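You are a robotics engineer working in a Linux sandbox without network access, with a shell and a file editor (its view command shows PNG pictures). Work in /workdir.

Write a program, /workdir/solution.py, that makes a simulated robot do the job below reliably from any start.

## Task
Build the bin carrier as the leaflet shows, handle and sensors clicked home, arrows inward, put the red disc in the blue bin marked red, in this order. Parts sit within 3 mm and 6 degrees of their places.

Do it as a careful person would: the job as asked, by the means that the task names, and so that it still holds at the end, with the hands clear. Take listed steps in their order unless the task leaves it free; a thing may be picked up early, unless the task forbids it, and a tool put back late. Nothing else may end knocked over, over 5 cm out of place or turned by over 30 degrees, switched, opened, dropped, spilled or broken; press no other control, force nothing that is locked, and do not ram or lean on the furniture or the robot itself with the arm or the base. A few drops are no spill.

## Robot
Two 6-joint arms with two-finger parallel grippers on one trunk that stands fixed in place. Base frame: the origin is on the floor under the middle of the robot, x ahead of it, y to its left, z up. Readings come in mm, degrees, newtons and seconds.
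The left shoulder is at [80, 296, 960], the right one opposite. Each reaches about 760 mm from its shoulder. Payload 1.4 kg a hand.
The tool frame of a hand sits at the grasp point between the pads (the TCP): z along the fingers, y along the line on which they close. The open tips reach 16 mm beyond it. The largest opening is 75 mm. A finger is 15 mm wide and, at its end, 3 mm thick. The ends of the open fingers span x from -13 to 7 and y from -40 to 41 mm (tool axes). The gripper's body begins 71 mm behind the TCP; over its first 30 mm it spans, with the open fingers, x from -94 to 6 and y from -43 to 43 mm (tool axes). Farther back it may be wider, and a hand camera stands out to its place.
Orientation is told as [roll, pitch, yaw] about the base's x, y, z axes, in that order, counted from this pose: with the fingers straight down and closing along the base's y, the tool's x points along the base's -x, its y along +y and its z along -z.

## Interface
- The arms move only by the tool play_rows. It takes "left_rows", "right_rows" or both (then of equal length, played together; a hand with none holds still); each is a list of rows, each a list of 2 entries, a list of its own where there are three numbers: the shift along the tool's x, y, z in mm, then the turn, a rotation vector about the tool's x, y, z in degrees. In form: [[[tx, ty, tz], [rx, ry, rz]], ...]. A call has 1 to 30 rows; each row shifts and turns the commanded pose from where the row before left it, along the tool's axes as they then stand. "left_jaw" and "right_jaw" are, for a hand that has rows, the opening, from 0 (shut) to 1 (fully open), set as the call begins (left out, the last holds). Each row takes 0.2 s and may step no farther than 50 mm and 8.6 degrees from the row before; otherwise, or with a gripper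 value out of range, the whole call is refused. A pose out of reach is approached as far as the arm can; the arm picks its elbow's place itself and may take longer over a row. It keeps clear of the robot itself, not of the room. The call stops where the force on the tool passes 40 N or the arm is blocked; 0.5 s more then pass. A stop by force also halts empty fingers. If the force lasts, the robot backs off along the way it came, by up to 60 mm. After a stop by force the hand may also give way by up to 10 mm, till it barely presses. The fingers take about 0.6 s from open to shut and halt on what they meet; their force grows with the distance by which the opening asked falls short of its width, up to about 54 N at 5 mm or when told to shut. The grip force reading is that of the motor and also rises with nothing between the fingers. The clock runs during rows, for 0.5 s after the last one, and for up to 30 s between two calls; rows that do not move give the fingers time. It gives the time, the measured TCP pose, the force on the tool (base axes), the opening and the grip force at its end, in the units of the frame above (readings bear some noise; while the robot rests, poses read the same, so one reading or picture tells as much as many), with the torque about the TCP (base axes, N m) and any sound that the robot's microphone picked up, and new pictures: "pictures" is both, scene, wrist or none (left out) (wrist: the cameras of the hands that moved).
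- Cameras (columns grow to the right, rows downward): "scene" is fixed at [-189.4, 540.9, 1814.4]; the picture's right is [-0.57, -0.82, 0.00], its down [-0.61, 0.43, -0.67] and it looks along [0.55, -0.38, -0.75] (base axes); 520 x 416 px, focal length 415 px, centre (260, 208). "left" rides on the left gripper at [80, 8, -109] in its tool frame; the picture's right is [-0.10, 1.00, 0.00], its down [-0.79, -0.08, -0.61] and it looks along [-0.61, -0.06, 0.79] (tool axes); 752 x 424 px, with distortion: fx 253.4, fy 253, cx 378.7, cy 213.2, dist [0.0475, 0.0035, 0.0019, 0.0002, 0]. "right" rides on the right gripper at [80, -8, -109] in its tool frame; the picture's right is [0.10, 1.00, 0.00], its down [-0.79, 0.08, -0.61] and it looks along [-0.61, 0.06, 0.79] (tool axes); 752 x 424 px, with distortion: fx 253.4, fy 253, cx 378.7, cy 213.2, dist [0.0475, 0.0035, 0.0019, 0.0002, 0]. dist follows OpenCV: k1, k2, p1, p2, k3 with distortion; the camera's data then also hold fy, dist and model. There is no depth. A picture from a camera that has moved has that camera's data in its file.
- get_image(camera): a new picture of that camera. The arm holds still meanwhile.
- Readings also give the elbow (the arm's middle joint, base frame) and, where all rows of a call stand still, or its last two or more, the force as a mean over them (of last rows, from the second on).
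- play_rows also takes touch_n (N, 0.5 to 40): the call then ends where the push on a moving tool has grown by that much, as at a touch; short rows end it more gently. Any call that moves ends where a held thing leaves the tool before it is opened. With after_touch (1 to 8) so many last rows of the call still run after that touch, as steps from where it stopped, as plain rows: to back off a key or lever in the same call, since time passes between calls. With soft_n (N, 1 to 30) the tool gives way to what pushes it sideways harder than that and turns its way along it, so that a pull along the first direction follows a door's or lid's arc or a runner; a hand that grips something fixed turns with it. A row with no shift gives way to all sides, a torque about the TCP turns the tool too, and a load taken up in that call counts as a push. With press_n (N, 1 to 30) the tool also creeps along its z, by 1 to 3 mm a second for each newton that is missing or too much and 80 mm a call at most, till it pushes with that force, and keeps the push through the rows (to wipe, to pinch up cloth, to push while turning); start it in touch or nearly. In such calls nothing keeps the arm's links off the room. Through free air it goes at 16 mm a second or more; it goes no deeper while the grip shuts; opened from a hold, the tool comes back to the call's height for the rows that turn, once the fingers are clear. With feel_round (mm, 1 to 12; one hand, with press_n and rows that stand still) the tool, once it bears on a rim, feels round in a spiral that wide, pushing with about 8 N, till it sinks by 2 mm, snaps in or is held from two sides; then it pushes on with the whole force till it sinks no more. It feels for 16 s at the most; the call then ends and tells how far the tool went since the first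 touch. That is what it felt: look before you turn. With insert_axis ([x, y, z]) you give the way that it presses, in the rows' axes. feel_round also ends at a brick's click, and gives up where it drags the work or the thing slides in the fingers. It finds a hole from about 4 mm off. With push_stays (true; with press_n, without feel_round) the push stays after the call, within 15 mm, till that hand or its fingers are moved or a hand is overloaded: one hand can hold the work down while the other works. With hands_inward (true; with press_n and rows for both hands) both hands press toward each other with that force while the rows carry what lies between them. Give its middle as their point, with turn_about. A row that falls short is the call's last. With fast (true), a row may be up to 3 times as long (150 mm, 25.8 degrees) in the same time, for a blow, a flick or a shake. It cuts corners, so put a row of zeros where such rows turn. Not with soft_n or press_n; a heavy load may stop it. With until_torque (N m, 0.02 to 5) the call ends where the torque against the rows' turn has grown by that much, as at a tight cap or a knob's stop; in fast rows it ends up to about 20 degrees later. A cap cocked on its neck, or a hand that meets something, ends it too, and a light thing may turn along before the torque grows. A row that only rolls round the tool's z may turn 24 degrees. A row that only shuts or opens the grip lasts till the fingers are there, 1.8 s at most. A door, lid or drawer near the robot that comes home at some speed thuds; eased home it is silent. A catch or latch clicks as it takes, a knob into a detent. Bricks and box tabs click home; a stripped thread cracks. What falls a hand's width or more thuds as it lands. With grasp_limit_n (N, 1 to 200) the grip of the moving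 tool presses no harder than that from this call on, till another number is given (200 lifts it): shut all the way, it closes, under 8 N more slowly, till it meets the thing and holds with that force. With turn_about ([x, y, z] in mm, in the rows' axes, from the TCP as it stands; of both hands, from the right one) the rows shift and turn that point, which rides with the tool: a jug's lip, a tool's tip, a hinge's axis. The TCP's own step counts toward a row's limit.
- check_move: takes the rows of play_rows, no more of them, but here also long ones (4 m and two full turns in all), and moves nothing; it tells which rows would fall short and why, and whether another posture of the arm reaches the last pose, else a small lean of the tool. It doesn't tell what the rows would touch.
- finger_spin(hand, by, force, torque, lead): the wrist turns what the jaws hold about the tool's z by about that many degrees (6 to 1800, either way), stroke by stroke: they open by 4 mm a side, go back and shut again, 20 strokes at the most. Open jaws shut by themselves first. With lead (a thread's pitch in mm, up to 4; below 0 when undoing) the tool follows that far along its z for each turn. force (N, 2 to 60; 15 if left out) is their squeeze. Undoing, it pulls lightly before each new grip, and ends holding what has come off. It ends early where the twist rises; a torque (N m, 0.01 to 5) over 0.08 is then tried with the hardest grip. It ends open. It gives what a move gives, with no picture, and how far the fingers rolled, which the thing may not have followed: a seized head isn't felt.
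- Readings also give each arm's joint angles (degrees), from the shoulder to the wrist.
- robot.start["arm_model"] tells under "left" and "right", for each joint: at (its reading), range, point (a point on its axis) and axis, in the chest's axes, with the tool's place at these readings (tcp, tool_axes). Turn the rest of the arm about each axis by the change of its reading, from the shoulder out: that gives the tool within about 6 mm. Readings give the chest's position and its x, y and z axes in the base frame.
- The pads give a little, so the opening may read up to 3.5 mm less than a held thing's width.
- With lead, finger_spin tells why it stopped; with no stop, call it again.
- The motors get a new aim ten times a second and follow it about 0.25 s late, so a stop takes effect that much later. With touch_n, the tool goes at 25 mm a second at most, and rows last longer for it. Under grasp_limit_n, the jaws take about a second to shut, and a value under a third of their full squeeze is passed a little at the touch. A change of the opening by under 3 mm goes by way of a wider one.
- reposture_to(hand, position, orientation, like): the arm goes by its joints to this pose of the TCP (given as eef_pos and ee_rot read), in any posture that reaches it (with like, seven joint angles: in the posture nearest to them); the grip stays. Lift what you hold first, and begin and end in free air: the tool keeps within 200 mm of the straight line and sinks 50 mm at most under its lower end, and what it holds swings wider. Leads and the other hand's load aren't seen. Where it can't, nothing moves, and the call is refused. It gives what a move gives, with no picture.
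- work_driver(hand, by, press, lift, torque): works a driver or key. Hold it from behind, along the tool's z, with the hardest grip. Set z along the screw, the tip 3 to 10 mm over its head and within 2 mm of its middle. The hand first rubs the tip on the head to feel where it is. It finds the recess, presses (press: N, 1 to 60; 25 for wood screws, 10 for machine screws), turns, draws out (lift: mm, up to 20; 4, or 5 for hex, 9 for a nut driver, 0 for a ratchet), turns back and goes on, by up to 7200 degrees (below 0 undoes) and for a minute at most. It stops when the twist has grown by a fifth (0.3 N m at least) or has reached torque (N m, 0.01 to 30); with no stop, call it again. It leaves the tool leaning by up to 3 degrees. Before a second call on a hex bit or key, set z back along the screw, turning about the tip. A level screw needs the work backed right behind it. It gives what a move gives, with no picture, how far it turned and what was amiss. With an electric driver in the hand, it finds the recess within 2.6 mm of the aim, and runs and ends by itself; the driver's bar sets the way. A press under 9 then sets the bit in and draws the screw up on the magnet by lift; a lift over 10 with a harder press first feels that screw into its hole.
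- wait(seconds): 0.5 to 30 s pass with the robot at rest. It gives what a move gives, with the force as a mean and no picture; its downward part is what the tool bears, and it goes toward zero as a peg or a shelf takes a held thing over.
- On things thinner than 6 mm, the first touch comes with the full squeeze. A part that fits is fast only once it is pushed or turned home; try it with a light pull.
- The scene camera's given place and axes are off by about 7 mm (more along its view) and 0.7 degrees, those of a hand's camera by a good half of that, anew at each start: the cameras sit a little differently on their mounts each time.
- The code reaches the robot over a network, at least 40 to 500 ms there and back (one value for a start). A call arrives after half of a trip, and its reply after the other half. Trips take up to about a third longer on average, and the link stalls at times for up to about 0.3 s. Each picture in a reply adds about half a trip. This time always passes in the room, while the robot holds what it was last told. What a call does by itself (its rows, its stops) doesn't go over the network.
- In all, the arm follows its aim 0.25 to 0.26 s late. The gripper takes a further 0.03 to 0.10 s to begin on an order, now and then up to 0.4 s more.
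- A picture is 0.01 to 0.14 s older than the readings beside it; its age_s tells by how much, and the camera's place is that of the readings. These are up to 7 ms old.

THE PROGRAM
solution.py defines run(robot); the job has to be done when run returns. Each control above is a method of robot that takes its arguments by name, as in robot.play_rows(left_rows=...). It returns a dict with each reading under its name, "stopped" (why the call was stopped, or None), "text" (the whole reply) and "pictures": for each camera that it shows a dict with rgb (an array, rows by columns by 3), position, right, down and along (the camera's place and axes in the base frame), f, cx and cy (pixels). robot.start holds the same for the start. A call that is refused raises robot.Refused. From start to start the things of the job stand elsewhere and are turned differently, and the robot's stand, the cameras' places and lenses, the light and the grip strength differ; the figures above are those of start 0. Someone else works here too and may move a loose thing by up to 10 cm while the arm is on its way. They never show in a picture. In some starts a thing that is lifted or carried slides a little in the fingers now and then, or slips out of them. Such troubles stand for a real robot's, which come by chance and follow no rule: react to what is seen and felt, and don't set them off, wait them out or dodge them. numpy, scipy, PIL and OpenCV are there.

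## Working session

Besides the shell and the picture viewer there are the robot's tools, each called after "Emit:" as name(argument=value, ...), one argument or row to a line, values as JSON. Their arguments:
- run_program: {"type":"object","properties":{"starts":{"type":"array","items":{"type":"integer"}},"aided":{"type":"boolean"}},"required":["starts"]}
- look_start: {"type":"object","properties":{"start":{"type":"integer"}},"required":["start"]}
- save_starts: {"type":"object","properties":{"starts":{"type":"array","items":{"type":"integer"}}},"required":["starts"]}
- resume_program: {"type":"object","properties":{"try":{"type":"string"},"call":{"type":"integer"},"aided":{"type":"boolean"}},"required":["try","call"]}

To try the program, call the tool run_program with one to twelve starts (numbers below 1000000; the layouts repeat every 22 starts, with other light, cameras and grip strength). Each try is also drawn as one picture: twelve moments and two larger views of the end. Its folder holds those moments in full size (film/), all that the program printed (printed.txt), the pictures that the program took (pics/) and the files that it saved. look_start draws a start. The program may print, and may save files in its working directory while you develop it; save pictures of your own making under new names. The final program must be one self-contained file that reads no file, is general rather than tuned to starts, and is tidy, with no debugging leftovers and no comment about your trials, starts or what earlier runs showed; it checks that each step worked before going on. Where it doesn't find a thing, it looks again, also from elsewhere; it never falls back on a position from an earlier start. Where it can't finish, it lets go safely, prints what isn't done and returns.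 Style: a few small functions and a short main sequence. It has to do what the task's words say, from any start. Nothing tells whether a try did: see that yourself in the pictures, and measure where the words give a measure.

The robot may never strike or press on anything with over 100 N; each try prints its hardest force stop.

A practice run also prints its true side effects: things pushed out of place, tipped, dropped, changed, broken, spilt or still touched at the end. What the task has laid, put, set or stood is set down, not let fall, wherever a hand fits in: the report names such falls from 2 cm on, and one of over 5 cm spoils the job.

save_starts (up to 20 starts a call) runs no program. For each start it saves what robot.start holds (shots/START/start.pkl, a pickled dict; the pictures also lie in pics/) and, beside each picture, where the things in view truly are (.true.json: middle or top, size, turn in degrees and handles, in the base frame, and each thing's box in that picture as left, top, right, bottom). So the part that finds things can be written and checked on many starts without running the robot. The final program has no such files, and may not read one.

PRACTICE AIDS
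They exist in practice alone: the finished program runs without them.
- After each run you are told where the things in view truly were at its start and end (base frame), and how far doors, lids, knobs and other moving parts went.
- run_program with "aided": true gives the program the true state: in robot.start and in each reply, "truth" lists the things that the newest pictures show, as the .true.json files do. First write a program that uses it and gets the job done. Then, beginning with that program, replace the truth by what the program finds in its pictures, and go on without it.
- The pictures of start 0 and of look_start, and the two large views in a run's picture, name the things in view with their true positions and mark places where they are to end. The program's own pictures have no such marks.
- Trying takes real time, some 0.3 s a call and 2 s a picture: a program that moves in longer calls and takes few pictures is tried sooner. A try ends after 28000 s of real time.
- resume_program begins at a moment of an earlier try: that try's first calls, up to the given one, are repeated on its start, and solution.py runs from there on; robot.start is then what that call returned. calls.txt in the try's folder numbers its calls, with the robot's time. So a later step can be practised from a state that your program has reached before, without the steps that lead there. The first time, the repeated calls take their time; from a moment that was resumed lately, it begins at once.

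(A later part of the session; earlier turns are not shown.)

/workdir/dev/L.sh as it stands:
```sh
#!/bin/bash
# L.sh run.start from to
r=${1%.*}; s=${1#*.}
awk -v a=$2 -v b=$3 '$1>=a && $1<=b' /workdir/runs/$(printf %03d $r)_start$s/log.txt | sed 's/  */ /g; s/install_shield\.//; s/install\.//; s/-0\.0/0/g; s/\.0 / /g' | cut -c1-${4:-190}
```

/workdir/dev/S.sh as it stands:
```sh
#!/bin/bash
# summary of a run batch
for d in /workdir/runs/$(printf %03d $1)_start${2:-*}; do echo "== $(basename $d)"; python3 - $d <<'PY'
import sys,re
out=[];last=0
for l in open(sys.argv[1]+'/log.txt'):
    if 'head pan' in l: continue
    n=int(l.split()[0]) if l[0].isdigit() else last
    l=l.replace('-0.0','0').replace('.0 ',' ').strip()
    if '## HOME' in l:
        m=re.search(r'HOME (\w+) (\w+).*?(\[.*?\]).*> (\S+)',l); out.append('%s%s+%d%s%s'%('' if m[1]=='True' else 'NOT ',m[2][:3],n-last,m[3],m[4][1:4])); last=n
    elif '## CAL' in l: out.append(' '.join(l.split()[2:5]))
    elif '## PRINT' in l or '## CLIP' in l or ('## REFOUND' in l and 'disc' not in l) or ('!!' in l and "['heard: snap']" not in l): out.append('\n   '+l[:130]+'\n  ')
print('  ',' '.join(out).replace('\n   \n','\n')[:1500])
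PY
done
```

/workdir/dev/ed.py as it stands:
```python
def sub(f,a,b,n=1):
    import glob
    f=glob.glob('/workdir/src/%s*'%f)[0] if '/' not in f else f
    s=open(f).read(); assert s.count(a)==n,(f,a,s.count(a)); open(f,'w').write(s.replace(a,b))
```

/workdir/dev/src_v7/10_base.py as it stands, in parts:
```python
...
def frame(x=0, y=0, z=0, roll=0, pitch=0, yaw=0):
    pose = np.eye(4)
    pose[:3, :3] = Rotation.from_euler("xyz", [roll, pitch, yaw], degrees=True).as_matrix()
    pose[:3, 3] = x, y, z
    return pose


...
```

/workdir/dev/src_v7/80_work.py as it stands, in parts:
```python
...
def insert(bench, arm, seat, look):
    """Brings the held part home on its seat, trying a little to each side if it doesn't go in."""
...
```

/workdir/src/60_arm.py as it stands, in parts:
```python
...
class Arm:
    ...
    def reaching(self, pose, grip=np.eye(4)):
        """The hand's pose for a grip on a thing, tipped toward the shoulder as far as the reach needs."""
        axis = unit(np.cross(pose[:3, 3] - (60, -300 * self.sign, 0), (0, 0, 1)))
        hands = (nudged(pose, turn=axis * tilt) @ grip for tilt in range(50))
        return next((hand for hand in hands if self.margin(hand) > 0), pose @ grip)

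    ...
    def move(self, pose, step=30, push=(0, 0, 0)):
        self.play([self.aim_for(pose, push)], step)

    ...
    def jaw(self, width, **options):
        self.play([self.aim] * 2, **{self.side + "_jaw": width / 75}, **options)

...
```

```bash
cd /workdir && dev/S.sh 30 | cut -c1-400 | head -20; dev/L.sh 30.81 359 440 200 | grep -v 'dab\|settle' | head -60
```

```text
== 030_start81
   gre+393[0.1 0.3 0.5].76 NOT whi+32[-5 1.8 0.5].80 whi+28[0.3 -0.5 0.5].81 red+34[-0.6 0.2 0.3].78 dis+26[-4.7 -3.4 -4.9].99
359 pick.approach.travel l <424.3 324.8 966.2 0.3 -29.6 2.2> w 25.7 F [-0.7 0.2 -0.5]
360 look l local [-2 1.9 0.3 -0.4 0.3 -0.4] pl:0.88/142 R:0.65/52 G:0.80/229 W:0.96/186 sh:0.65/52
367 pick.pinch.jaw l <430.5 321 908.9 -0.6 -30 2.2> w 8.1 F [-1 0.8 3.1]
368 look l local [-2.7 2.1 -0.1 -0.6 0.2 -0.4] pl:0.00/33 R:0.47/28 G:0.80/220 W:0.83/195 sh:0.60/21
369 carry.pick.move l <427.9 321.9 931.2 -0.9 -30 2.4> w 7.8 F [-1.5 -1 -2.7] off [35 417.5 17.6 0 0.1 1.8]
370 look l local [-2.1 1.2 0.1 -0.4 0.6 -0.4] pl:0.69/44 R:0.56/25 G:0.72/200 W:0.75/182 sh:0.61/38 off [35 417.9 16.4 2.3 0.6 2.0] grip <-9.8 46.1 50.7 -3.2 -30.2 2.0>
371 insert.bring.travel l <373.4 298.7 976.7 -2.8 -30.6 1.6> w 7.8 F [1.1 -0.4 -0.5] off [-20.5 394.4 63.7 0.4 -0.4 0.3]
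372 insert.bring.travel l <369.8 169 976.8 -3.3 -30.2 1.8> w 7.8 F [-1.2 0.3 -1.3] off [-24.4 264.4 64 0 -0.1 0.3]
373 insert.bring.travel l <369.9 36.8 976.3 -3.4 -30.2 1.9> w 7.8 F [-0.6 1.3 -1.8] off [-24.2 132.1 63.6 -0.1 -0.1 0.3]
374 insert.bring.travel l <369.7 -93.6 978.2 -3.6 -30 2.0> w 7.8 F [-2.7 5.3 -3.6] off [-24.6 1.5 65.6 -0.3 0.1 0.3]
375 look l local [-2.5 2.7 -2.3 0.4 0.3 -0.3] pl:0.92/637 G:0.79/220 sh:0.76/107 off [-24 4.2 62.4 1 -0.3 0.7] grip <-9.9 46.2 50.8 -3.8 -30.1 2.0>
377 look l local [-4.3 1.7 -2.3 0.4 0.1 -0.5] pl:0.95/525 G:0.78/216 sh:0.59/99 off [-1.3 0.3 30.9 -0.5 -0.5 0.6] grip <-9.8 46.1 50.8 -3.8 -30.1 2.0>
379 insert.engage.move l <392.1 -93.7 915.7 -3.3 -28.9 1.5> w 7.8 F [-4.1 5.9 -3.0] off [-3.2 2.1 2.3 0.4 1.2 0.2]
383 look l local [-3.4 2.9 -2.8 0.3 0.3 -0.4] pl:0.94/556 G:0.77/189 sh:0.43/59 off [1.6 1.2 6.7 -0.1 0.1 0.1] grip <-10 46.2 51.1 -3.6 -30 2.0>
389 carry.release.move l <394.7 -95.3 913.6 -4.5 -30.5 2.1> w 7.8 F [4.9 -6.8 3.1]
390 carry.release.jaw l <395.1 -95.2 913.3 -4.4 -30.4 2.0> w 19.8 F [0.6 0.9 1.0]
391 carry.release.move l <363.2 -89.4 962 -4.1 -30.1 2.1> w 19.8 F [1.6 -1.6 0.6]
392 is_home.travel l <344.7 -138.1 974.7 -12.8 -18.1 3.5> w 19.8 F [0.1 -0.3 1.0]
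393 look l local [-2.3 3 -2.6 0.5 0.1 -0.3] pl:0.92/642 di:0.86/21 po:0.96/29 G:0.76/216 sh:0.64/98
393 ## HOME True green bin [0.1 0.3 0.5] <10.7 -123.7 0.5 0 0 0.8> 0.76/216
393 ## PLAN t=650 cpu=4 3 left white bin [<-10 47 52 0 -20 0.0> 7] <435.4 413.1 856.4 0 0 2.2> <404.9 -17.6 862 -0.1 0 -0.5>
394 pick.approach.jaw l <345.7 -138.1 973.1 -12.6 -18.1 3.6> w 25.7 F [-0.1 -1.7 1.1]
395 pick.approach.travel l <419.8 464.3 964.3 0.3 -19.4 2.5> w 25.7 F [3.4 1.5 0.7]
396 look l local [-0.9 -0.2 -0.4 -0.6 0.1 -0.3] pl:0.83/70 R:0.88/208 W:0.81/257
402 pick.pinch.jaw l <424.1 457.7 909.5 -0.4 -20.3 2.0> w 7.8 F [-0.5 0 2.7]
403 look l local [-1.4 0.1 -0.6 -0.7 0 0.0] pl:0.64/16 R:0.77/219 W:0.76/198
404 carry.pick.move l <421.6 458 929.4 -0.9 -19.8 2.6> w 7.8 F [-1.2 -0.8 -2.3] off [27.9 429.4 14.7 -0.3 0.6 1.9]
405 look l local [-1.3 -1.2 -1 -0.8 -0.2 -0.3] pl:0.71/37 R:0.91/231 W:0.74/196 off [28.1 430.2 13.3 1.9 0.4 2.0] grip <-10.5 46.1 52.3 -3 -20.3 1.4>
406 insert.bring.travel l <372.8 292.2 977.4 -3.2 -20.5 1.3> w 7.8 F [1.6 0.4 0.2] off [-21.5 263.5 63.3 -0.1 -0.2 0.3]
407 insert.bring.travel l <370.2 161.4 977.2 -3.2 -20.4 1.3> w 7.8 F [4.3 -1.2 0.9] off [-24.3 132.7 63 -0.1 -0.1 0.3]
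408 insert.bring.travel l <369.2 31.5 975.5 -3.5 -20 1.5> w 7.8 F [-0.6 2.3 -1.1] off [-25.5 2.6 61.5 -0.4 0.3 0.4]
409 look l local [-2.8 2.7 -0.2 0.1 0.2 -0.3] pl:0.90/669 G:0.65/66 W:0.80/194 sh:0.64/54 off [-27.3 7.8 61.7 1.5 0.6 0.7] grip <-10.2 46.6 51.5 -4.1 -20.3 1.5>
411 look l local [-3.5 1.4 -0.7 0.2 0.1 -0.4] pl:0.93/556 G:0.66/66 W:0.76/172 sh:0.69/79 off [-0.9 1.5 27.9 0.3 -0.2 0.1] grip <-10.3 46.4 51.4 -4.3 -20.2 1.6>
414 insert.engage.move l <393.7 30.2 922.2 -3.7 -19.1 0.8> w 7.8 F [1.9 -2.7 -0.2] off [-2.3 1.8 8.1 0.6 1.1 -0.1]
418 look l local [-3.2 1.8 -1.1 0.2 0.1 -0.3] pl:0.93/566 G:0.64/76 W:0.70/151 sh:0.73/70 off [2.3 -0.1 7.5 -0.5 -0.8 0.3] grip <-10.9 47.2 53.2 -4 -19.6 1.4>
421 carry.release.move l <395.1 30.1 915.1 -4.4 -19.8 1.5> w 7.8 F [-0.2 0.2 -0.6]
422 carry.release.jaw l <393.3 32.3 912.5 -4.4 -19.7 1.5> w 19.5 F [1.2 -0.7 0.6]
423 carry.release.move l <368.6 39.2 966.3 -4 -19 1.6> w 19.5 F [0 0.9 -2.7]
424 is_home.travel l <345.3 -13.6 978.3 0.1 -10.3 0.3> w 19.5 F [4.7 -5.1 4.3]
425 look l local [-1.6 2.8 -0.7 0.3 0.1 -0.1] pl:0.93/801 G:0.75/175 W:0.80/175 sh:0.47/70
425 ## HOME False white bin [-5 1.8 0.5] <5.6 1.8 0.5 0 0 0.1> 0.80/175
425 ## PLAN t=703 cpu=10 3 right white bin [<-10 47 52 0 -20 0.0> 7] <399.9 -15.8 862.5 -0.1 0 -0.4> <404.9 -17.6 862 -0.1 0 -0.5>
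426 carry.park.travel l <266.9 331.7 999.2 0.2 -9.4 0.4> w 19.5 F [2.9 -0.5 2.0]
427 pick.approach.jaw r <270.5 -329.2 999.6 -0.6 -9.7 0.1> w 26 F [-0.2 0.1 0.2]
428 pick.approach.travel r <390.2 30.5 969.6 -0.4 -19.8 0.1> w 26 F [-0.8 -1 -0.5]
429 look r local [-2.4 0.7 -0.9 -0.2 0.3 -0.1] pl:0.95/407 G:0.74/84 W:0.86/170 sh:0.68/83
434 pick.pinch.jaw r <390.7 29.8 914.9 -0.9 -20.3 0.0> w 7.4 F [1.8 1.5 2.8]
435 look r local [-2.8 0.5 -1.6 -0.4 0.1 -0.2] pl:0.95/518 G:0.52/50 W:0.51/145 sh:0.61/55
436 carry.pick.move r <389.6 29.6 938 -1.4 -20.6 0.2> w 7.4 F [-3.3 -4.5 -2.7] off [-5.5 1.2 25 -0.4 -0.1 0.2]
437 look r local [-2.3 0 -1.5 -0.2 0.3 -0.1] pl:0.93/490 G:0.75/33 W:0.64/197 sh:0.45/63 off [-4 1.6 25.2 1.9 -0.6 -0.1] grip <-10.6 46.6 49.8 -3.1 -19.9 1.4>
438 insert.bring.travel r <370.1 29.6 970.8 -3.9 -19.4 1.8> w 7.1 F [-4.5 -5.8 -3.1] off [-24.6 -0.1 59.5 -0.7 0.5 0.6]
439 look r local [-2.6 1.1 -1.3 -0.2 0.2 -0.1] pl:0.88/529 G:0.62/31 W:0.67/207 sh:0.47/52 off [-25.6 2 60.5 0 0.8 0.8] grip <-10.1 46.5 48.6 -3.8 -20.3 1.5>
```

```bash
cd /workdir && python3 - <<'EOF'
import sys; sys.path.insert(0,'dev')
from ed import sub
sub('80','''    hover, arm.held = (arm.held or Part).hover, None
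    arm.move(arm.pose)
    arm.jaw(min(arm.width + 12, 75))
    arm.move(arm.reaching(arm.pose @ frame(z=-1.1 * hover)), 15)
''','''    part, arm.held = arm.held or Part, None
    arm.move(arm.pose)
    arm.jaw(min(arm.width + part.leeway, 75))
    arm.move(arm.reaching(arm.pose @ frame(z=-1.1 * part.hover)), 15)
''')
sub('35','''    opening = 16     # how much wider than the part the fingers open
''','''    opening = 16     # how much wider than the part the fingers open to take it
    leeway = 12      # the same, to let it go
''')
sub('35','opening=19, hover=58','opening=19, leeway=19, hover=58')
EOF
sed -n '/^BINS/,/^DISC/p' src/35_parts.py; dev/mk.sh dev/log.py
```

```text
BINS = {colour: Part(colour + " bin", bin_shape(colour), opening=19, leeway=19, hover=58, weight=1, entry=20, loose=True,
                     grips=grips(-10, 47, 52, 7, (20, 30, 10)) + grips(-10, -47, 52, 7, (20, 30, 10)),
                     sign=Sign(colour, 51, [(stripe(56, 0), 1)])) for colour in BAYS}
DISC = Part("disc", disc_shape(), level=888, twins=range(0, 360, 45), hover=50, slack=40, loose=True,
```

Emit:
run_program(
  starts=[74,81,73,77,84,85,88,89],
  aided=true,
)

```text
start 74: the program ran to its end; ended at 874 s after 521 calls; force stops 0; side effects: none; picture: runs/031_start74/film.png
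truly, at the start (base frame, mm): carrier plate middle [456.0, 1.0, 876.0], turned -89.0 degrees; bin guide middle [407.0, -267.0, 866.0], turned -88.0 degrees; bin guide middle [409.0, -319.0, 866.0], turned -88.0 degrees; bin guide middle [411.0, -371.0, 866.0], turned -88.0 degrees; bin guide middle [413.0, -423.0, 866.0], turned -88.0 degrees; splash shield middle [553.0, 435.0, 906.0], turned -87.0 degrees; carrier bin middle [427.0, 566.0, 895.0], turned -87.0 degrees; carrier bin middle [435.0, 429.0, 895.0], turned -87.0 degrees; carrier bin middle [443.0, 292.0, 895.0], turned -87.0 degrees; bin sensor middle [369.0, -482.0, 865.0], turned -88.0 degrees; bin sensor middle [415.0, -480.0, 865.0], turned -88.0 degrees; bin sensor middle [461.0, -478.0, 865.0], turned -88.0 degrees; pull handle middle [420.0, -600.0, 876.0], turned 2.0 degrees; red disc middle [418.0, -544.0, 890.0], turned 92.0 degrees; blue bin marked red top [435.0, 566.0, 859.0], turned -87.0 degrees; guide parts tray middle [413.0, -432.0, 869.0], turned -88.0 degrees
truly, at the end (base frame, mm): carrier plate middle [402.0, -6.0, 876.0], turned -89.0 degrees; bin guide middle [410.0, 181.0, 872.0], turned -89.0 degrees; bin guide middle [411.0, 57.0, 872.0], turned -89.0 degrees; bin guide middle [413.0, -67.0, 872.0], turned -89.0 degrees; bin guide middle [414.0, -192.0, 872.0], turned -89.0 degrees; splash shield middle [490.0, -6.0, 912.0], turned 91.0 degrees; carrier bin middle [412.0, 120.0, 901.0], turned -89.0 degrees; carrier bin middle [413.0, -4.0, 901.0], turned -89.0 degrees; carrier bin middle [413.0, -129.0, 901.0], turned -89.0 degrees; bin sensor middle [335.0, -6.0, 871.0], turned -90.0 degrees; bin sensor middle [334.0, 118.0, 871.0], turned -89.0 degrees; bin sensor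 middle [336.0, -130.0, 871.0], turned -89.0 degrees; pull handle middle [311.0, -7.0, 882.0], turned 91.0 degrees; red disc middle [407.0, 120.0, 867.0], turned -173.0 degrees; blue bin marked red top [420.0, 120.0, 865.0], turned -89.0 degrees; guide parts tray middle [414.0, -432.0, 869.0], turned -88.0 degrees
Trying again: stopped in row 9 (right hand): the held thing left the tool; the commanded pose is now the measured one

start 81: the program ran to its end; ended at 947 s after 556 calls; force stops 0; side effects: none; picture: runs/031_start81/film.png
truly, at the start (base frame, mm): carrier plate middle [461.0, -19.0, 876.0], turned -86.0 degrees; bin guide middle [390.0, -289.0, 866.0], turned -92.0 degrees; bin guide middle [388.0, -341.0, 866.0], turned -92.0 degrees; bin guide middle [387.0, -393.0, 866.0], turned -92.0 degrees; bin guide middle [386.0, -445.0, 866.0], turned -92.0 degrees; splash shield middle [549.0, 417.0, 906.0], turned -87.0 degrees; carrier bin middle [425.0, 549.0, 895.0], turned -87.0 degrees; carrier bin middle [431.0, 412.0, 895.0], turned -87.0 degrees; carrier bin middle [437.0, 275.0, 895.0], turned -87.0 degrees; bin sensor middle [338.0, -501.0, 865.0], turned -92.0 degrees; bin sensor middle [384.0, -502.0, 865.0], turned -92.0 degrees; bin sensor middle [430.0, -503.0, 865.0], turned -92.0 degrees; pull handle middle [381.0, -622.0, 876.0], turned -2.0 degrees; red disc middle [382.0, -566.0, 890.0], turned 88.0 degrees; blue bin marked red top [432.0, 549.0, 859.0], turned -87.0 degrees; guide parts tray middle [385.0, -454.0, 869.0], turned -92.0 degrees
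truly, at the end (base frame, mm): carrier plate middle [391.0, -19.0, 876.0], turned -90.0 degrees; bin guide middle [400.0, 167.0, 872.0], turned -90.0 degrees; bin guide middle [401.0, 43.0, 872.0], turned -90.0 degrees; bin guide middle [401.0, -81.0, 872.0], turned -90.0 degrees; bin guide middle [402.0, -205.0, 872.0], turned -90.0 degrees; splash shield middle [479.0, -19.0, 912.0], turned 90.0 degrees; carrier bin middle [402.0, 104.0, 901.0], turned -90.0 degrees; carrier bin middle [403.0, -18.0, 901.0], turned -90.0 degrees; carrier bin middle [404.0, -143.0, 901.0], turned -89.0 degrees; bin sensor middle [324.0, 105.0, 871.0], turned -89.0 degrees; bin sensor middle [324.0, -19.0, 871.0], turned -89.0 degrees; bin sensor middle [324.0, -143.0, 871.0], turned -89.0 degrees; pull handle middle [300.0, -19.0, 882.0], turned 90.0 degrees; red disc middle [402.0, 108.0, 867.0], turned 171.0 degrees; blue bin marked red top [410.0, 104.0, 865.0], turned -90.0 degrees; guide parts tray middle [385.0, -454.0, 869.0], turned -92.0 degrees
Trying again: no way to get at the guide
Trying again: no way to get at the guide
Trying again: the handle has been moved
Trying again: stopped in row 12 (left hand): the held thing left the tool; the commanded pose is now the measured one
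Trying again: the fingers missed the handle

start 73: the program ran to its end; ended at 1173 s after 577 calls; force stops 0; side effects: none; picture: runs/031_start73/film.png
truly, at the start (base frame, mm): carrier plate middle [535.0, -16.0, 876.0], turned -92.0 degrees; bin guide middle [413.0, -283.0, 866.0], turned -96.0 degrees; bin guide middle [408.0, -335.0, 866.0], turned -96.0 degrees; bin guide middle [403.0, -386.0, 866.0], turned -96.0 degrees; bin guide middle [398.0, -438.0, 866.0], turned -96.0 degrees; splash shield middle [562.0, 436.0, 906.0], turned -90.0 degrees; carrier bin middle [444.0, 574.0, 895.0], turned -90.0 degrees; carrier bin middle [444.0, 437.0, 895.0], turned -90.0 degrees; carrier bin middle [443.0, 300.0, 895.0], turned -90.0 degrees; bin sensor middle [347.0, -490.0, 865.0], turned -96.0 degrees; bin sensor middle [393.0, -495.0, 865.0], turned -96.0 degrees; bin sensor middle [438.0, -499.0, 865.0], turned -96.0 degrees; pull handle middle [381.0, -614.0, 876.0], turned -6.0 degrees; red disc middle [386.0, -559.0, 890.0], turned 84.0 degrees; blue bin marked red top [452.0, 574.0, 859.0], turned -90.0 degrees; guide parts tray middle [397.0, -447.0, 869.0], turned -96.0 degrees
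truly, at the end (base frame, mm): carrier plate middle [402.0, -14.0, 876.0], turned -92.0 degrees; bin guide middle [417.0, 172.0, 872.0], turned -92.0 degrees; bin guide middle [414.0, 48.0, 872.0], turned -92.0 degrees; bin guide middle [410.0, -76.0, 872.0], turned -92.0 degrees; bin guide middle [407.0, -200.0, 872.0], turned -92.0 degrees; splash shield middle [490.0, -17.0, 912.0], turned 88.0 degrees; carrier bin middle [416.0, 109.0, 901.0], turned -92.0 degrees; carrier bin middle [413.0, -14.0, 901.0], turned -92.0 degrees; carrier bin middle [409.0, -139.0, 901.0], turned -92.0 degrees; bin sensor middle [339.0, 112.0, 871.0], turned -90.0 degrees; bin sensor middle [335.0, -12.0, 871.0], turned -92.0 degrees; bin sensor middle [332.0, -136.0, 871.0], turned -93.0 degrees; pull handle middle [311.0, -11.0, 882.0], turned 89.0 degrees; red disc middle [418.0, 109.0, 867.0], turned 168.0 degrees; blue bin marked red top [424.0, 108.0, 865.0], turned -92.0 degrees; guide parts tray middle [397.0, -447.0, 869.0], turned -96.0 degrees
Trying again: stopped in row 7 (left hand): the held thing left the tool; the commanded pose is now the measured one
Trying again: the guide is not where it was

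start 77: the program ran to its end; ended at 856 s after 477 calls; force stops 0; side effects: none; picture: runs/031_start77/film.png
truly, at the start (base frame, mm): carrier plate middle [520.0, -16.0, 876.0], turned -96.0 degrees; bin guide middle [419.0, -285.0, 866.0], turned -94.0 degrees; bin guide middle [416.0, -337.0, 866.0], turned -94.0 degrees; bin guide middle [413.0, -389.0, 866.0], turned -94.0 degrees; bin guide middle [409.0, -441.0, 866.0], turned -94.0 degrees; splash shield middle [555.0, 420.0, 906.0], turned -95.0 degrees; carrier bin middle [450.0, 567.0, 895.0], turned -95.0 degrees; carrier bin middle [438.0, 430.0, 895.0], turned -95.0 degrees; carrier bin middle [426.0, 294.0, 895.0], turned -95.0 degrees; bin sensor middle [360.0, -495.0, 865.0], turned -94.0 degrees; bin sensor middle [406.0, -498.0, 865.0], turned -94.0 degrees; bin sensor middle [452.0, -501.0, 865.0], turned -94.0 degrees; pull handle middle [398.0, -618.0, 876.0], turned -4.0 degrees; red disc middle [402.0, -562.0, 890.0], turned 86.0 degrees; blue bin marked red top [457.0, 566.0, 859.0], turned -95.0 degrees; guide parts tray middle [409.0, -450.0, 869.0], turned -94.0 degrees
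truly, at the end (base frame, mm): carrier plate middle [404.0, -15.0, 876.0], turned -89.0 degrees; bin guide middle [412.0, 172.0, 872.0], turned -89.0 degrees; bin guide middle [413.0, 47.0, 872.0], turned -90.0 degrees; bin guide middle [414.0, -76.0, 872.0], turned -89.0 degrees; bin guide middle [416.0, -200.0, 872.0], turned -89.0 degrees; splash shield middle [491.0, -14.0, 912.0], turned 91.0 degrees; carrier bin middle [415.0, 108.0, 901.0], turned -90.0 degrees; carrier bin middle [415.0, -15.0, 901.0], turned -89.0 degrees; carrier bin middle [416.0, -137.0, 901.0], turned -89.0 degrees; bin sensor middle [335.0, 109.0, 871.0], turned -89.0 degrees; bin sensor middle [337.0, -15.0, 871.0], turned -89.0 degrees; bin sensor middle [338.0, -139.0, 871.0], turned -89.0 degrees; pull handle middle [313.0, -15.0, 882.0], turned 91.0 degrees; red disc middle [411.0, 114.0, 867.0], turned 170.0 degrees; blue bin marked red top [423.0, 108.0, 865.0], turned -90.0 degrees; guide parts tray middle [409.0, -450.0, 869.0], turned -94.0 degrees
Trying again: the handle has been moved

start 84: the program ran to its end; ended at 947 s after 499 calls; force stops 0; side effects: none; picture: runs/031_start84/film.png
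truly, at the start (base frame, mm): carrier plate middle [506.0, -10.0, 876.0], turned -98.0 degrees; bin guide middle [394.0, -296.0, 866.0], turned -90.0 degrees; bin guide middle [394.0, -348.0, 866.0], turned -90.0 degrees; bin guide middle [394.0, -400.0, 866.0], turned -90.0 degrees; bin guide middle [394.0, -452.0, 866.0], turned -90.0 degrees; splash shield middle [567.0, 437.0, 906.0], turned -88.0 degrees; carrier bin middle [443.0, 569.0, 895.0], turned -88.0 degrees; carrier bin middle [449.0, 432.0, 895.0], turned -88.0 degrees; carrier bin middle [455.0, 295.0, 895.0], turned -88.0 degrees; bin sensor middle [348.0, -509.0, 865.0], turned -90.0 degrees; bin sensor middle [394.0, -509.0, 865.0], turned -90.0 degrees; bin sensor middle [440.0, -509.0, 865.0], turned -90.0 degrees; pull handle middle [393.0, -629.0, 876.0], turned 0.0 degrees; red disc middle [394.0, -573.0, 890.0], turned 90.0 degrees; blue bin marked red top [451.0, 569.0, 859.0], turned -88.0 degrees; guide parts tray middle [394.0, -461.0, 869.0], turned -90.0 degrees
truly, at the end (base frame, mm): carrier plate middle [393.0, -9.0, 876.0], turned -90.0 degrees; bin guide middle [402.0, 178.0, 872.0], turned -90.0 degrees; bin guide middle [403.0, 54.0, 872.0], turned -90.0 degrees; bin guide middle [403.0, -71.0, 872.0], turned -90.0 degrees; bin guide middle [403.0, -195.0, 872.0], turned -90.0 degrees; splash shield middle [480.0, -9.0, 912.0], turned 90.0 degrees; carrier bin middle [404.0, 115.0, 901.0], turned -90.0 degrees; carrier bin middle [404.0, -9.0, 901.0], turned -90.0 degrees; carrier bin middle [404.0, -133.0, 901.0], turned -90.0 degrees; bin sensor middle [326.0, -9.0, 871.0], turned -90.0 degrees; bin sensor middle [326.0, 115.0, 871.0], turned -90.0 degrees; bin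 sensor middle [326.0, -133.0, 871.0], turned -90.0 degrees; pull handle middle [302.0, -9.0, 882.0], turned 90.0 degrees; red disc middle [403.0, 118.0, 867.0], turned -168.0 degrees; blue bin marked red top [412.0, 115.0, 865.0], turned -90.0 degrees; guide parts tray middle [394.0, -461.0, 869.0], turned -90.0 degrees

start 85: the program ran to its end; ended at 925 s after 504 calls; force stops 0; side effects: none; picture: runs/031_start85/film.png
truly, at the start (base frame, mm): carrier plate middle [460.0, -18.0, 876.0], turned -88.0 degrees; bin guide middle [384.0, -277.0, 866.0], turned -87.0 degrees; bin guide middle [387.0, -329.0, 866.0], turned -87.0 degrees; bin guide middle [391.0, -381.0, 866.0], turned -87.0 degrees; bin guide middle [394.0, -433.0, 866.0], turned -87.0 degrees; splash shield middle [561.0, 411.0, 906.0], turned -94.0 degrees; carrier bin middle [453.0, 556.0, 895.0], turned -94.0 degrees; carrier bin middle [444.0, 420.0, 895.0], turned -94.0 degrees; carrier bin middle [434.0, 283.0, 895.0], turned -94.0 degrees; bin sensor middle [351.0, -492.0, 865.0], turned -87.0 degrees; bin sensor middle [397.0, -489.0, 865.0], turned -87.0 degrees; bin sensor middle [443.0, -487.0, 865.0], turned -87.0 degrees; pull handle middle [405.0, -609.0, 876.0], turned 3.0 degrees; red disc middle [401.0, -553.0, 890.0], turned 93.0 degrees; blue bin marked red top [461.0, 556.0, 859.0], turned -94.0 degrees; guide parts tray middle [394.0, -442.0, 869.0], turned -87.0 degrees
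truly, at the end (base frame, mm): carrier plate middle [409.0, -16.0, 876.0], turned -90.0 degrees; bin guide middle [418.0, 170.0, 872.0], turned -89.0 degrees; bin guide middle [419.0, 46.0, 872.0], turned -90.0 degrees; bin guide middle [419.0, -78.0, 872.0], turned -90.0 degrees; bin guide middle [420.0, -202.0, 872.0], turned -90.0 degrees; splash shield middle [497.0, -16.0, 912.0], turned 90.0 degrees; carrier bin middle [421.0, 108.0, 901.0], turned -89.0 degrees; carrier bin middle [420.0, -16.0, 901.0], turned -90.0 degrees; carrier bin middle [421.0, -141.0, 901.0], turned -90.0 degrees; bin sensor middle [342.0, -140.0, 871.0], turned -90.0 degrees; bin sensor middle [342.0, -16.0, 871.0], turned -90.0 degrees; bin sensor middle [341.0, 108.0, 871.0], turned -90.0 degrees; pull handle middle [318.0, -16.0, 882.0], turned 90.0 degrees; red disc middle [417.0, 105.0, 867.0], turned -178.0 degrees; blue bin marked red top [428.0, 108.0, 865.0], turned -89.0 degrees; guide parts tray middle [394.0, -442.0, 869.0], turned -87.0 degrees

start 88: the program ran to its end; ended at 757 s after 475 calls; force stops 1, the hardest at 40 N; side effects: none; picture: runs/031_start88/film.png
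truly, at the start (base frame, mm): carrier plate middle [512.0, -5.0, 876.0], turned -90.0 degrees; bin guide middle [407.0, -293.0, 866.0], turned -88.0 degrees; bin guide middle [409.0, -345.0, 866.0], turned -88.0 degrees; bin guide middle [411.0, -397.0, 866.0], turned -88.0 degrees; bin guide middle [413.0, -449.0, 866.0], turned -88.0 degrees; splash shield middle [552.0, 432.0, 906.0], turned -90.0 degrees; carrier bin middle [434.0, 569.0, 895.0], turned -90.0 degrees; carrier bin middle [435.0, 432.0, 895.0], turned -90.0 degrees; carrier bin middle [435.0, 295.0, 895.0], turned -90.0 degrees; bin sensor middle [415.0, -506.0, 865.0], turned -88.0 degrees; bin sensor middle [461.0, -505.0, 865.0], turned -88.0 degrees; pull handle middle [419.0, -626.0, 876.0], turned 2.0 degrees; red disc middle [417.0, -570.0, 890.0], turned 92.0 degrees; guide parts tray middle [413.0, -458.0, 869.0], turned -88.0 degrees; bin kit tray middle [465.0, 432.0, 866.0], turned -90.0 degrees; top machine drawer middle [429.0, -545.0, 692.0], slid to 0.0 (shut 0.0, open 360.0)
truly, at the end (base frame, mm): carrier plate middle [388.0, -8.0, 876.0], turned -90.0 degrees; bin guide middle [399.0, 179.0, 872.0], turned -90.0 degrees; bin guide middle [398.0, 54.0, 872.0], turned -90.0 degrees; bin guide middle [398.0, -70.0, 872.0], turned -90.0 degrees; bin guide middle [397.0, -194.0, 872.0], turned -90.0 degrees; splash shield middle [476.0, -9.0, 912.0], turned 90.0 degrees; carrier bin middle [401.0, 116.0, 901.0], turned -90.0 degrees; carrier bin middle [399.0, -8.0, 901.0], turned -90.0 degrees; carrier bin middle [398.0, -132.0, 901.0], turned -90.0 degrees; bin sensor middle [321.0, 117.0, 871.0], turned -89.0 degrees; bin sensor middle [321.0, -7.0, 871.0], turned -91.0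 degrees; bin sensor middle [320.0, -131.0, 871.0], turned -91.0 degrees; pull handle middle [297.0, -7.0, 882.0], turned 90.0 degrees; red disc middle [398.0, 119.0, 867.0], turned -142.0 degrees; blue bin marked red top [408.0, 116.0, 865.0], turned -90.0 degrees; guide parts tray middle [413.0, -458.0, 869.0], turned -88.0 degrees
truly, parts that move: top machine drawer slides from 0 (shut) to 360 (open) mm: 0 at the start, 0 to 0 on the way, 0 at the end; second cupboard door turns from 0 (shut) to 110 (open) degrees: 0 at the start, 0 to 0 on the way, 0 at the end; bin drawer slides from 0 (shut) to 170 (open) mm: 0 at the start, 0 to 0 on the way, 0 at the end

start 89: the program ran to its end; ended at 815 s after 517 calls; force stops 0; side effects: none; picture: runs/031_start89/film.png
truly, at the start (base frame, mm): carrier plate middle [531.0, -15.0, 876.0], turned -86.0 degrees; bin guide middle [411.0, -286.0, 866.0], turned -95.0 degrees; bin guide middle [407.0, -338.0, 866.0], turned -95.0 degrees; bin guide middle [403.0, -390.0, 866.0], turned -95.0 degrees; bin guide middle [399.0, -442.0, 866.0], turned -95.0 degrees; splash shield middle [569.0, 417.0, 906.0], turned -92.0 degrees; carrier bin middle [456.0, 558.0, 895.0], turned -92.0 degrees; carrier bin middle [451.0, 421.0, 895.0], turned -92.0 degrees; carrier bin middle [447.0, 284.0, 895.0], turned -92.0 degrees; bin sensor middle [348.0, -495.0, 865.0], turned -95.0 degrees; bin sensor middle [394.0, -499.0, 865.0], turned -95.0 degrees; bin sensor middle [440.0, -502.0, 865.0], turned -95.0 degrees; pull handle middle [385.0, -618.0, 876.0], turned -5.0 degrees; red disc middle [389.0, -563.0, 890.0], turned 85.0 degrees; blue bin marked red top [464.0, 558.0, 859.0], turned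 -92.0 degrees; guide parts tray middle [398.0, -451.0, 869.0], turned -95.0 degrees
truly, at the end (base frame, mm): carrier plate middle [406.0, -15.0, 876.0], turned -90.0 degrees; bin guide middle [415.0, 171.0, 872.0], turned -90.0 degrees; bin guide middle [416.0, 47.0, 872.0], turned -90.0 degrees; bin guide middle [417.0, -77.0, 872.0], turned -89.0 degrees; bin guide middle [417.0, -201.0, 872.0], turned -90.0 degrees; splash shield middle [494.0, -15.0, 912.0], turned 90.0 degrees; carrier bin middle [416.0, 108.0, 901.0], turned -90.0 degrees; carrier bin middle [417.0, -14.0, 901.0], turned -90.0 degrees; carrier bin middle [418.0, -138.0, 901.0], turned -89.0 degrees; bin sensor middle [338.0, 108.0, 871.0], turned -89.0 degrees; bin sensor middle [339.0, -16.0, 871.0], turned -89.0 degrees; bin sensor middle [340.0, -140.0, 872.0], turned -90.0 degrees; pull handle middle [315.0, -16.0, 882.0], turned 91.0 degrees; red disc middle [413.0, 108.0, 867.0], turned 171.0 degrees; blue bin marked red top [424.0, 108.0, 865.0], turned -90.0 degrees; guide parts tray middle [398.0, -451.0, 869.0], turned -95.0 degrees
```

```bash
cd /workdir; dev/S.sh 31 | grep -v 'CLIP lift_shield' | sed -E 's/\[[-0-9. ]+\]\.[0-9]+//g' | cut -c1-260 | head -70; grep -h '## LAG' runs/031*/log.txt | awk '{print $4,$5,$6,$7}' | sort -k3 -n | tail -12
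```

```text
== 031_start73
   CAL 8.5 48 
   103 !! stopped in row 7 (left hand): the held thing left the tool; the commanded pose is now the measured one ['stopped in row 7 (
   103 ## PRINT Trying again: stopped in row 7 (left hand): the held thing left the tool; the commanded pose is now the measured one
   108 ## REFOUND guide <401.5 -16.3 859.8 0.7 -0.5 -5.6> 0.98/99
   gui+129 gui+29 gui+26 
   187 ## PRINT Trying again: the guide is not where it was
   192 ## REFOUND guide <394.3 -357.4 855.9 1.6 -0.4 -6.9> 0.89/162
   gui+36 shi+58 sen+39 
   343 !! None ['heard: pop']
   sen+37 sen+25 han+28 NOT gre+36 gre+29 whi+36 red+31 dis+30 gre+3 whi+2 red+2
== 031_start74
   CAL 5.1 54 gui+100 
   112 !! stopped in row 9 (right hand): the held thing left the tool; the commanded pose is now the measured one ['stopped in row 9 
   112 ## PRINT Trying again: stopped in row 9 (right hand): the held thing left the tool; the commanded pose is now the measured one
   117 ## REFOUND guide <410.5 -293.9 850 -12.1 -1.1 -2.4> 0.98/109
   gui+42 gui+26 gui+27 shi+71 sen+27 sen+33 sen+35 han+26 gre+37 whi+31 red+32 dis+26 gre+3 whi+2 red+2
== 031_start77
   CAL 3.3 54 gui+106 
   118 ## REFOUND handle <381.2 -622.2 856.2 -0.3 -0.2 86.0> 0.91/123
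   118 ## PRINT Trying again: the handle has been moved
   120 ## REFOUND guide <401.8 -339.5 856.8 0.9 0.4 -4.4> 0.94/170
   gui+38 gui+22 gui+25 shi+57 sen+25 sen+26 sen+28 han+25 gre+32 whi+30 red+29 dis+26 gre+3 whi+2 red+2
== 031_start81
   CAL 3.9 54 
   64 ## PRINT Trying again: no way to get at the guide
   73 ## REFOUND guide <393.2 -289.8 855.9 0.1 0.1 -1.8> 0.94/169
   73 ## PRINT Trying again: no way to get at the guide
   75 ## REFOUND guide <393.5 -289.1 855.3 0.4 -0.4 -2.2> 0.95/142
   90 ## REFOUND handle <277.3 -370.9 862.7 -3.5 1 -0.4> 0.57/67
   90 ## PRINT Trying again: the handle has been moved
   92 ## REFOUND guide <393.4 -290.7 854.6 -1 -0.7 -1.6> 0.96/141
   122 !! stopped in row 12 (left hand): the held thing left the tool; the commanded pose is now the measured one ['stopped in row 12
   122 ## PRINT Trying again: stopped in row 12 (left hand): the held thing left the tool; the commanded pose is now the measured one
   127 ## REFOUND guide <416.3 80.6 863.3 2.1 -4.7 -0.3> 0.64/147
   gui+150 gui+26 gui+26 gui+26 
   shi+83 sen+29 sen+26 sen+27 
   401 ## PRINT Trying again: the fingers missed the handle
   406 ## REFOUND handle <383.4 -624.3 853.8 -0.1 -0.4 88.3> 0.98/117
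   han+39 gre+32 whi+30 red+27 dis+27 gre+3 whi+2 red+2
== 031_start84
   CAL 9.3 54 gui+116 gui+26 gui+24 gui+23 
   shi+60 sen+26 sen+36 sen+25 han+28 gre+36 whi+34 red+29 dis+28 gre+3 whi+2 red+2
== 031_start85
   CAL 7.3 54 gui+104 gui+26 gui+32 gui+24 
   226 ## CLIP insert.settle.move l shield -1.3 [21.8 43.7 41.5 84 74.4 110.6] [4.7 -1.9 1.1 -0.5 -1.2 0]
   227 ## CLIP insert.settle.move l shield -2.6 [21.9 43.8 41.6 85.3 74.2 110.5] [9.2 -3.7 2 -1 -2.4 0]
   233 ## CLIP insert.engage.dab l shield -2.2 [21.7 44.5 40.9 84.9 74.1 110.5] [7.8 -3.1 1.7 -0.8 -2 0]
   234 ## CLIP insert.engage.dab l shield -3.1 [21.7 44.6 40.4 85.8 74.1 110.4] [11 -4.4 2.4 -1.2 -2.9 0]
   242 ## CLIP insert.settle.move l shield -2 [21.8 44.1 40.8 84.6 74.2 110.5] [7 -2.8 1.6 -0.7 -1.8 0]
   243 ## CLIP insert.settle.move l shield -3.9 [21.8 44.5 40.4 86.5 73.9 110.5] [13.6 -5.5 2.9 -1.4 -3.6 -0.1]
   249 ## CLIP insert.engage.dab l shield -2.3 [21.6 44.1 41.3 85 74.3 110.3] [8.2 -3.3 1.8 -0.9 -2.2 0]
   shi+78 sen+24 sen+23 sen+23 han+28 gre+35 whi+31 red+39 dis+29 gre+3 whi+2 red+2
== 031_start88
   CAL 6.7 54 gui+105 gui+24 gui+23 gui+23 shi+60 sen+24 sen+22 
   309 !! stopped in row 3 (right hand): the force on the tool passed its limit at 40 N (the readings are from after the stop); the c
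   sen+33 han+24 gre+33 whi+29 red+37 dis+30 gre+3 whi+2 red+2
== 031_start89
   CAL 2.7 48 gui+115 gui+26 gui+23 gui+25 shi+56 sen+46 sen+34 sen+26 han+30 gre+36 whi+32 red+31 dis+29 gre+3 whi+2 red+2
l 8.3  
l green bin 7.4
r 11.9  
r 7.1  
r 7.2  
r 7.2  
r 7.4  
r 7.6  
r 8.6  
r 9.0  
r disc 7.4 
```

```bash
cd /workdir && dev/L.sh 31.73 325 355 200 | head -50
```

```text
325 pinch.settle.move r <371.7 -501.4 876.8 -0.2 -9.6 -6.3> w 46.4 F [-0.6 0 1.0]
326 pinch.settle.move r <372.3 -501 876.5 -0.1 -9.7 -6.2> w 46.4 F [-1.9 0.1 1.1]
327 pick.pinch.jaw r <372.9 -501.5 876.5 -0.1 -10 -5.9> w 29.4 F [1.3 -1 0.9]
328 look r local [-5.7 1.2 -2.2 0.6 -0.4 -0.1] pl:0.68/10 se:0.94/95 se:0.80/76 di:0.82/62 ha:0.89/99 po:0.23/23
329 carry.pick.move r <369.5 -502 898.4 0 -9.8 -5.9> w 29.6 F [-1.6 2 -2.5] off [47.4 -486.3 16.3 0.2 0.5 -3.3]
330 look r local [-4.4 3.2 -2.3 0.7 -0.4 -0.1] pl:0.72/30 se:0.97/41 se:0.75/67 di:0.91/65 ha:0.88/115 po:0.29/22 off [48.3 -484 15.9 1 1.6 -2.9] grip <-6.4 -0.1 20.4 -0.8 -11.5 -0.1>
331 insert.bring.travel r <322.4 -16.1 930.1 -0.9 -11 -3.5> w 29.4 F [-0.9 -1.1 0.6] off [0.4 -0.3 47.8 0 0.5 -0.6]
332 look r local [-4.1 0.3 -1.1 -0.3 -0.5 -0.3] pl:0.91/995 se:0.95/90 G:0.59/101 sh:0.38/68 off [1.4 -3.6 48.9 -0.8 -2 -1.1] grip <-6.4 0 20.9 -1.2 -9.1 0.2>
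333 insert.settle.move r <322.8 -16.7 898.8 -1.4 -9.4 -3.2> w 29.4 F [2.1 1.6 0.3] off [1 -1.1 16.1 -0.2 -0.3 -0.6]
334 look r local [-4.2 0.6 -1.1 -0.4 -0.6 -0.2] pl:0.92/989 se:0.92/89 G:0.64/97 sh:0.61/31 off [1.4 -1 15.9 -0.6 -0.7 -0.3] grip <-6.5 -0.1 21 -1.1 -9 0>
335 insert.engage.dab r <323 -17.5 888 -1.4 -9.1 -3.2> w 29.4 F [1.7 1.7 4.7] off [1.3 -1.9 5.1 -0.3 -0.2 -0.4]
336 insert.engage.dab r <322.3 -16 888.2 -1.2 -9 -3.1> w 29.4 F [1.6 2 4.9] off [0.6 -0.3 5.3 -0.1 -0.1 -0.3]
337 insert.engage.dab r <322.6 -14.5 887.4 -0.8 -9.1 -3.0> w 29.4 F [2 2.3 3.1] off [0.9 1.3 4.5 0.3 -0.1 -0.1]
338 insert.engage.dab r <321.8 -16.6 888.4 -0.9 -8.9 -3.0> w 29.4 F [2.9 3 4.4] off [0 -0.8 5.5 0.2 0 -0.1]
339 insert.engage.dab r <321.2 -15.5 887.9 -1.1 -8.9 -2.7> w 29.4 F [-3.6 -3.3 2.6] off [-0.5 0.3 5 0 0 0.1]
340 insert.engage.move r <322.3 -17.1 885.4 -1.3 -9 -2.8> w 29.4 F [-1.8 -1 15.2] off [0.5 -1.5 2.6 -0.2 0 0.0]
341 insert.engage.move r <320.9 -18.4 882.5 -1.9 -8.9 -2.5> w 29.4 F [-1.5 0.2 24.7] off [-0.9 -2.9 -0.4 -0.8 0.1 0.3]
342 !! None ['heard: snap']
342 insert.settle.move r <322.7 -15.9 884.3 -1.4 -8.8 -3.1> w 29.4 F [0.1 -1.4 -7.3] off [0.9 -0.3 1.4 -0.3 0.1 -0.3]
343 !! None ['heard: pop']
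343 insert.settle.move r <323.1 -15.4 898.7 -1.7 -8.7 -3.1> w 29.4 F [-0.2 0.4 -1.2] off [1.2 0.1 15.8 -0.6 0.3 -0.3]
344 look r local [-3.7 0.4 -1.7 -0.5 -0.6 -0.3] pl:0.93/991 se:0.88/86 G:0.57/88 sh:0.54/28 off [1.2 -0.5 15.1 -0.6 0.7 -0.6] grip <-6.6 -0.1 21 -1.1 -9.3 0.1>
345 insert.engage.dab r <321.8 -16.8 887.2 -1.5 -8.9 -3.1> w 29.4 F [1.4 1.5 6.0] off [0 -1.2 4.3 -0.4 0.4 -0.5]
346 insert.engage.dab r <322.3 -16.9 887.1 -1.3 -9.2 -2.7> w 29.4 F [-1.6 -2.7 2.8] off [0.6 -1.2 4.2 -0.2 0.1 -0.1]
347 insert.engage.dab r <322 -16.9 887.2 -1.2 -9.1 -2.7> w 29.4 F [0 -0.3 4.0] off [0.2 -1.1 4.2 -0.1 0.2 -0.1]
348 insert.engage.dab r <322.9 -14.6 885.7 -0.6 -9.5 -2.7> w 29.4 F [2.3 2.2 4.2] off [1.3 1.4 2.8 0.5 -0.2 0]
349 !! None ['heard: snap']
349 insert.engage.move r <323.4 -15.6 878.6 -1.4 -9.7 -2.7> w 29.4 F [0.8 1.9 14.3] off [1.9 0 -4.2 -0.3 -0.4 -0.1]
350 carry.release.move r <323.3 -14.3 880.8 -1.3 -9.4 -2.7> w 29.4 F [3.4 2.7 1.7]
351 carry.release.jaw r <324.5 -15.9 880.7 -1.5 -9.5 -3.0> w 41.6 F [1.4 0.6 0.4]
352 carry.release.move r <319.8 -17.2 910.7 -2.1 -8.8 -3.2> w 41.6 F [-1.2 -2.1 -1.9]
353 is_home.travel r <344.9 -17.4 976.2 -0.4 -9.9 -0.7> w 41.6 F [-2.8 -0.9 -0.6]
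354 look r local [-4.1 0.9 -0.8 -0.4 -0.4 -0.3] pl:0.91/1076 se:0.99/99 G:0.67/153 W:0.21/13 sh:0.69/111
354 ## HOME True sensor [0 0.5 -0.1] <-66.4 0.5 -0.1 0 0 -0.2> 0.99/99
354 ## PLAN t=708 cpu=52 3 right sensor [<-5 0 21 0 -10 0.0> 30] <425.3 -506.2 854.9 0 0 -5.7> <322.2 -139.9 861.9 0 0 -2.8>
355 pick.approach.jaw r <344.4 -16.7 977.2 -0.5 -9.9 -0.5> w 45.6 F [-1.8 -0.8 -0.5]
```

```bash
cd /workdir && dev/L.sh 31.81 18 30 200 | head -30; dev/L.sh 31.81 84 92 200 | head -30; grep -c 'heard: pop' runs/0[12]*/log.txt | grep -v ':0'
```

```text
18 calibrate.sight_plate.move l <399.2 108.3 948.9 0.3 -7.4 -35.0> w 0 F [-5.7 2.7 -1.7]
20 calibrate.sight_plate.move l <270.4 198.4 1000.9 -0.3 -9.9 -0.4> w 0 F [3.2 -0.8 2.0]
20 ## CAL 3.9 54 [467.6 -20.1 4.4 0 -0.1 -0.1 -1.8 0.6 -0.2 -2.1 0.3 0.8 -0.1 0.1 0 -1 -0.4 -0.6 2.1 -0.3 1.9]
21 survey.park.travel l <271.4 329.8 1001.6 0.2 -10.1 -0.3> w 0 F [1.6 -0.4 0.5]
22 take_stock.survey.travel r <409.5 -467.5 995.6 -0.2 -12 0.2> w 0 F [-5.2 2.4 -2.8]
23 look r local [0.4 2.9 2.7 0.3 -0.3 0.0] pl:0.89/298
24 take_stock.survey.travel r <418.7 -549.4 997 -0.4 -12.2 0.1> w 0 F [-5.2 4.2 -4.3]
25 look r local [1.7 2.7 2.1 0.4 -0.4 0.0] pl:0.66/159 gu:0.85/125 gu:0.71/44 gu:0.92/130 gu:0.82/113 se:0.85/96 se:0.80/94 di:0.98/68 ha:0.43/52
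26 take_stock.survey.travel r <420.1 -389.2 993.5 0.3 -11.9 0.1> w 0 F [3.7 -1.3 1.5]
27 look r local [0.2 1.9 2.3 0.2 -0.3 -0.2] pl:0.88/394 gu:0.98/127 gu:0.96/126 gu:0.94/110 gu:0.96/137 se:0.95/102 se:0.96/102 di:0.97/46 ha:0.33/38
28 take_stock.survey.travel r <362.7 -469.6 994.7 -0.2 -11.6 -0.3> w 0 F [1.1 -0.8 0.6]
29 look r local [0.2 3.2 3.2 0.2 -0.4 -0.1] pl:0.87/384 gu:0.85/161 gu:0.86/109 gu:0.88/158 gu:0.81/146 se:0.97/103 se:0.99/104 di:0.98/68 ha:0.22/48
30 survey.park.travel r <271.4 -330 999.5 0.3 -10.5 0.0> w 0 F [1.3 -1.4 0.9]
84 look r local [-3.2 0.6 1.3 0.1 0 -0.3] pl:0.86/425 gu:0.86/104 gu:0.84/94 gu:0.90/129 se:0.95/101 se:0.93/60 G:0.40/20 sh:0.30/11 gu:0.98/147
85 find_again.survey.travel r <340.8 -321.3 1004.7 -0.4 -11.7 0.1> w 37.5 F [1 0.2 0.5]
86 look r local [-3.6 3.1 2.1 0.1 -0.4 0] pl:0.85/535 gu:0.94/167 gu:0.94/165 gu:0.97/164 se:0.96/102 se:0.96/103 di:0.98/68 se:0.98/103 po:0.89/35 G:0.37/19 sh:0.78/13 gu:0.93/168
87 find_again.survey.travel r <370.7 -451 1007.7 -0.3 -11.9 24.9> w 37.5 F [-1.4 0.8 -1.3]
88 look r local [-2.8 2.3 1.9 0.6 -0.3 -0.1] pl:0.86/784 gu:0.86/156 gu:0.88/168 gu:0.85/146 se:0.99/99 se:0.99/99 di:0.94/45 se:0.98/60 R:0.49/40 G:0.60/164 W:0.55/61 sh:0.63/119 gu:0.87/154
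89 find_again.survey.travel r <370.4 -192.7 1004.4 0.1 -11.6 -24.8> w 37.5 F [1 0.9 0.2]
90 look r local [-3.8 0.8 0.8 -0.1 -0.3 -0.3] pl:0.90/352 gu:0.90/160 gu:0.88/159 gu:0.87/156 se:0.91/93 se:0.92/91 di:0.98/68 se:0.77/83 po:0.96/38 gu:0.85/153
90 ## REFOUND handle <277.3 -370.9 862.7 -3.5 1 -0.4> 0.57/67
90 ## PRINT Trying again: the handle has been moved
91 find_again.survey.travel r <400.4 -210.5 995.4 -0.2 -11.9 -0.1> w 37.5 F [-1.3 -0.4 -0.1]
92 look r local [-3.8 1.7 0.8 0.1 -0.1 -0.1] pl:0.89/487 gu:0.87/100 gu:0.84/87 gu:0.84/112 se:0.93/58 G:0.48/45 sh:0.00/14
92 ## REFOUND guide <393.4 -290.7 854.6 -1 -0.7 -1.6> 0.96/141
92 ## PLAN t=175 cpu=34 2 right guide [<-7 0 21 0 -15 0.0> 22] <393.4 -290.7 854.6 -1 -0.7 -1.6> <405 -20 862 0 0 -0.1>
runs/021_start7/log.txt:1
```

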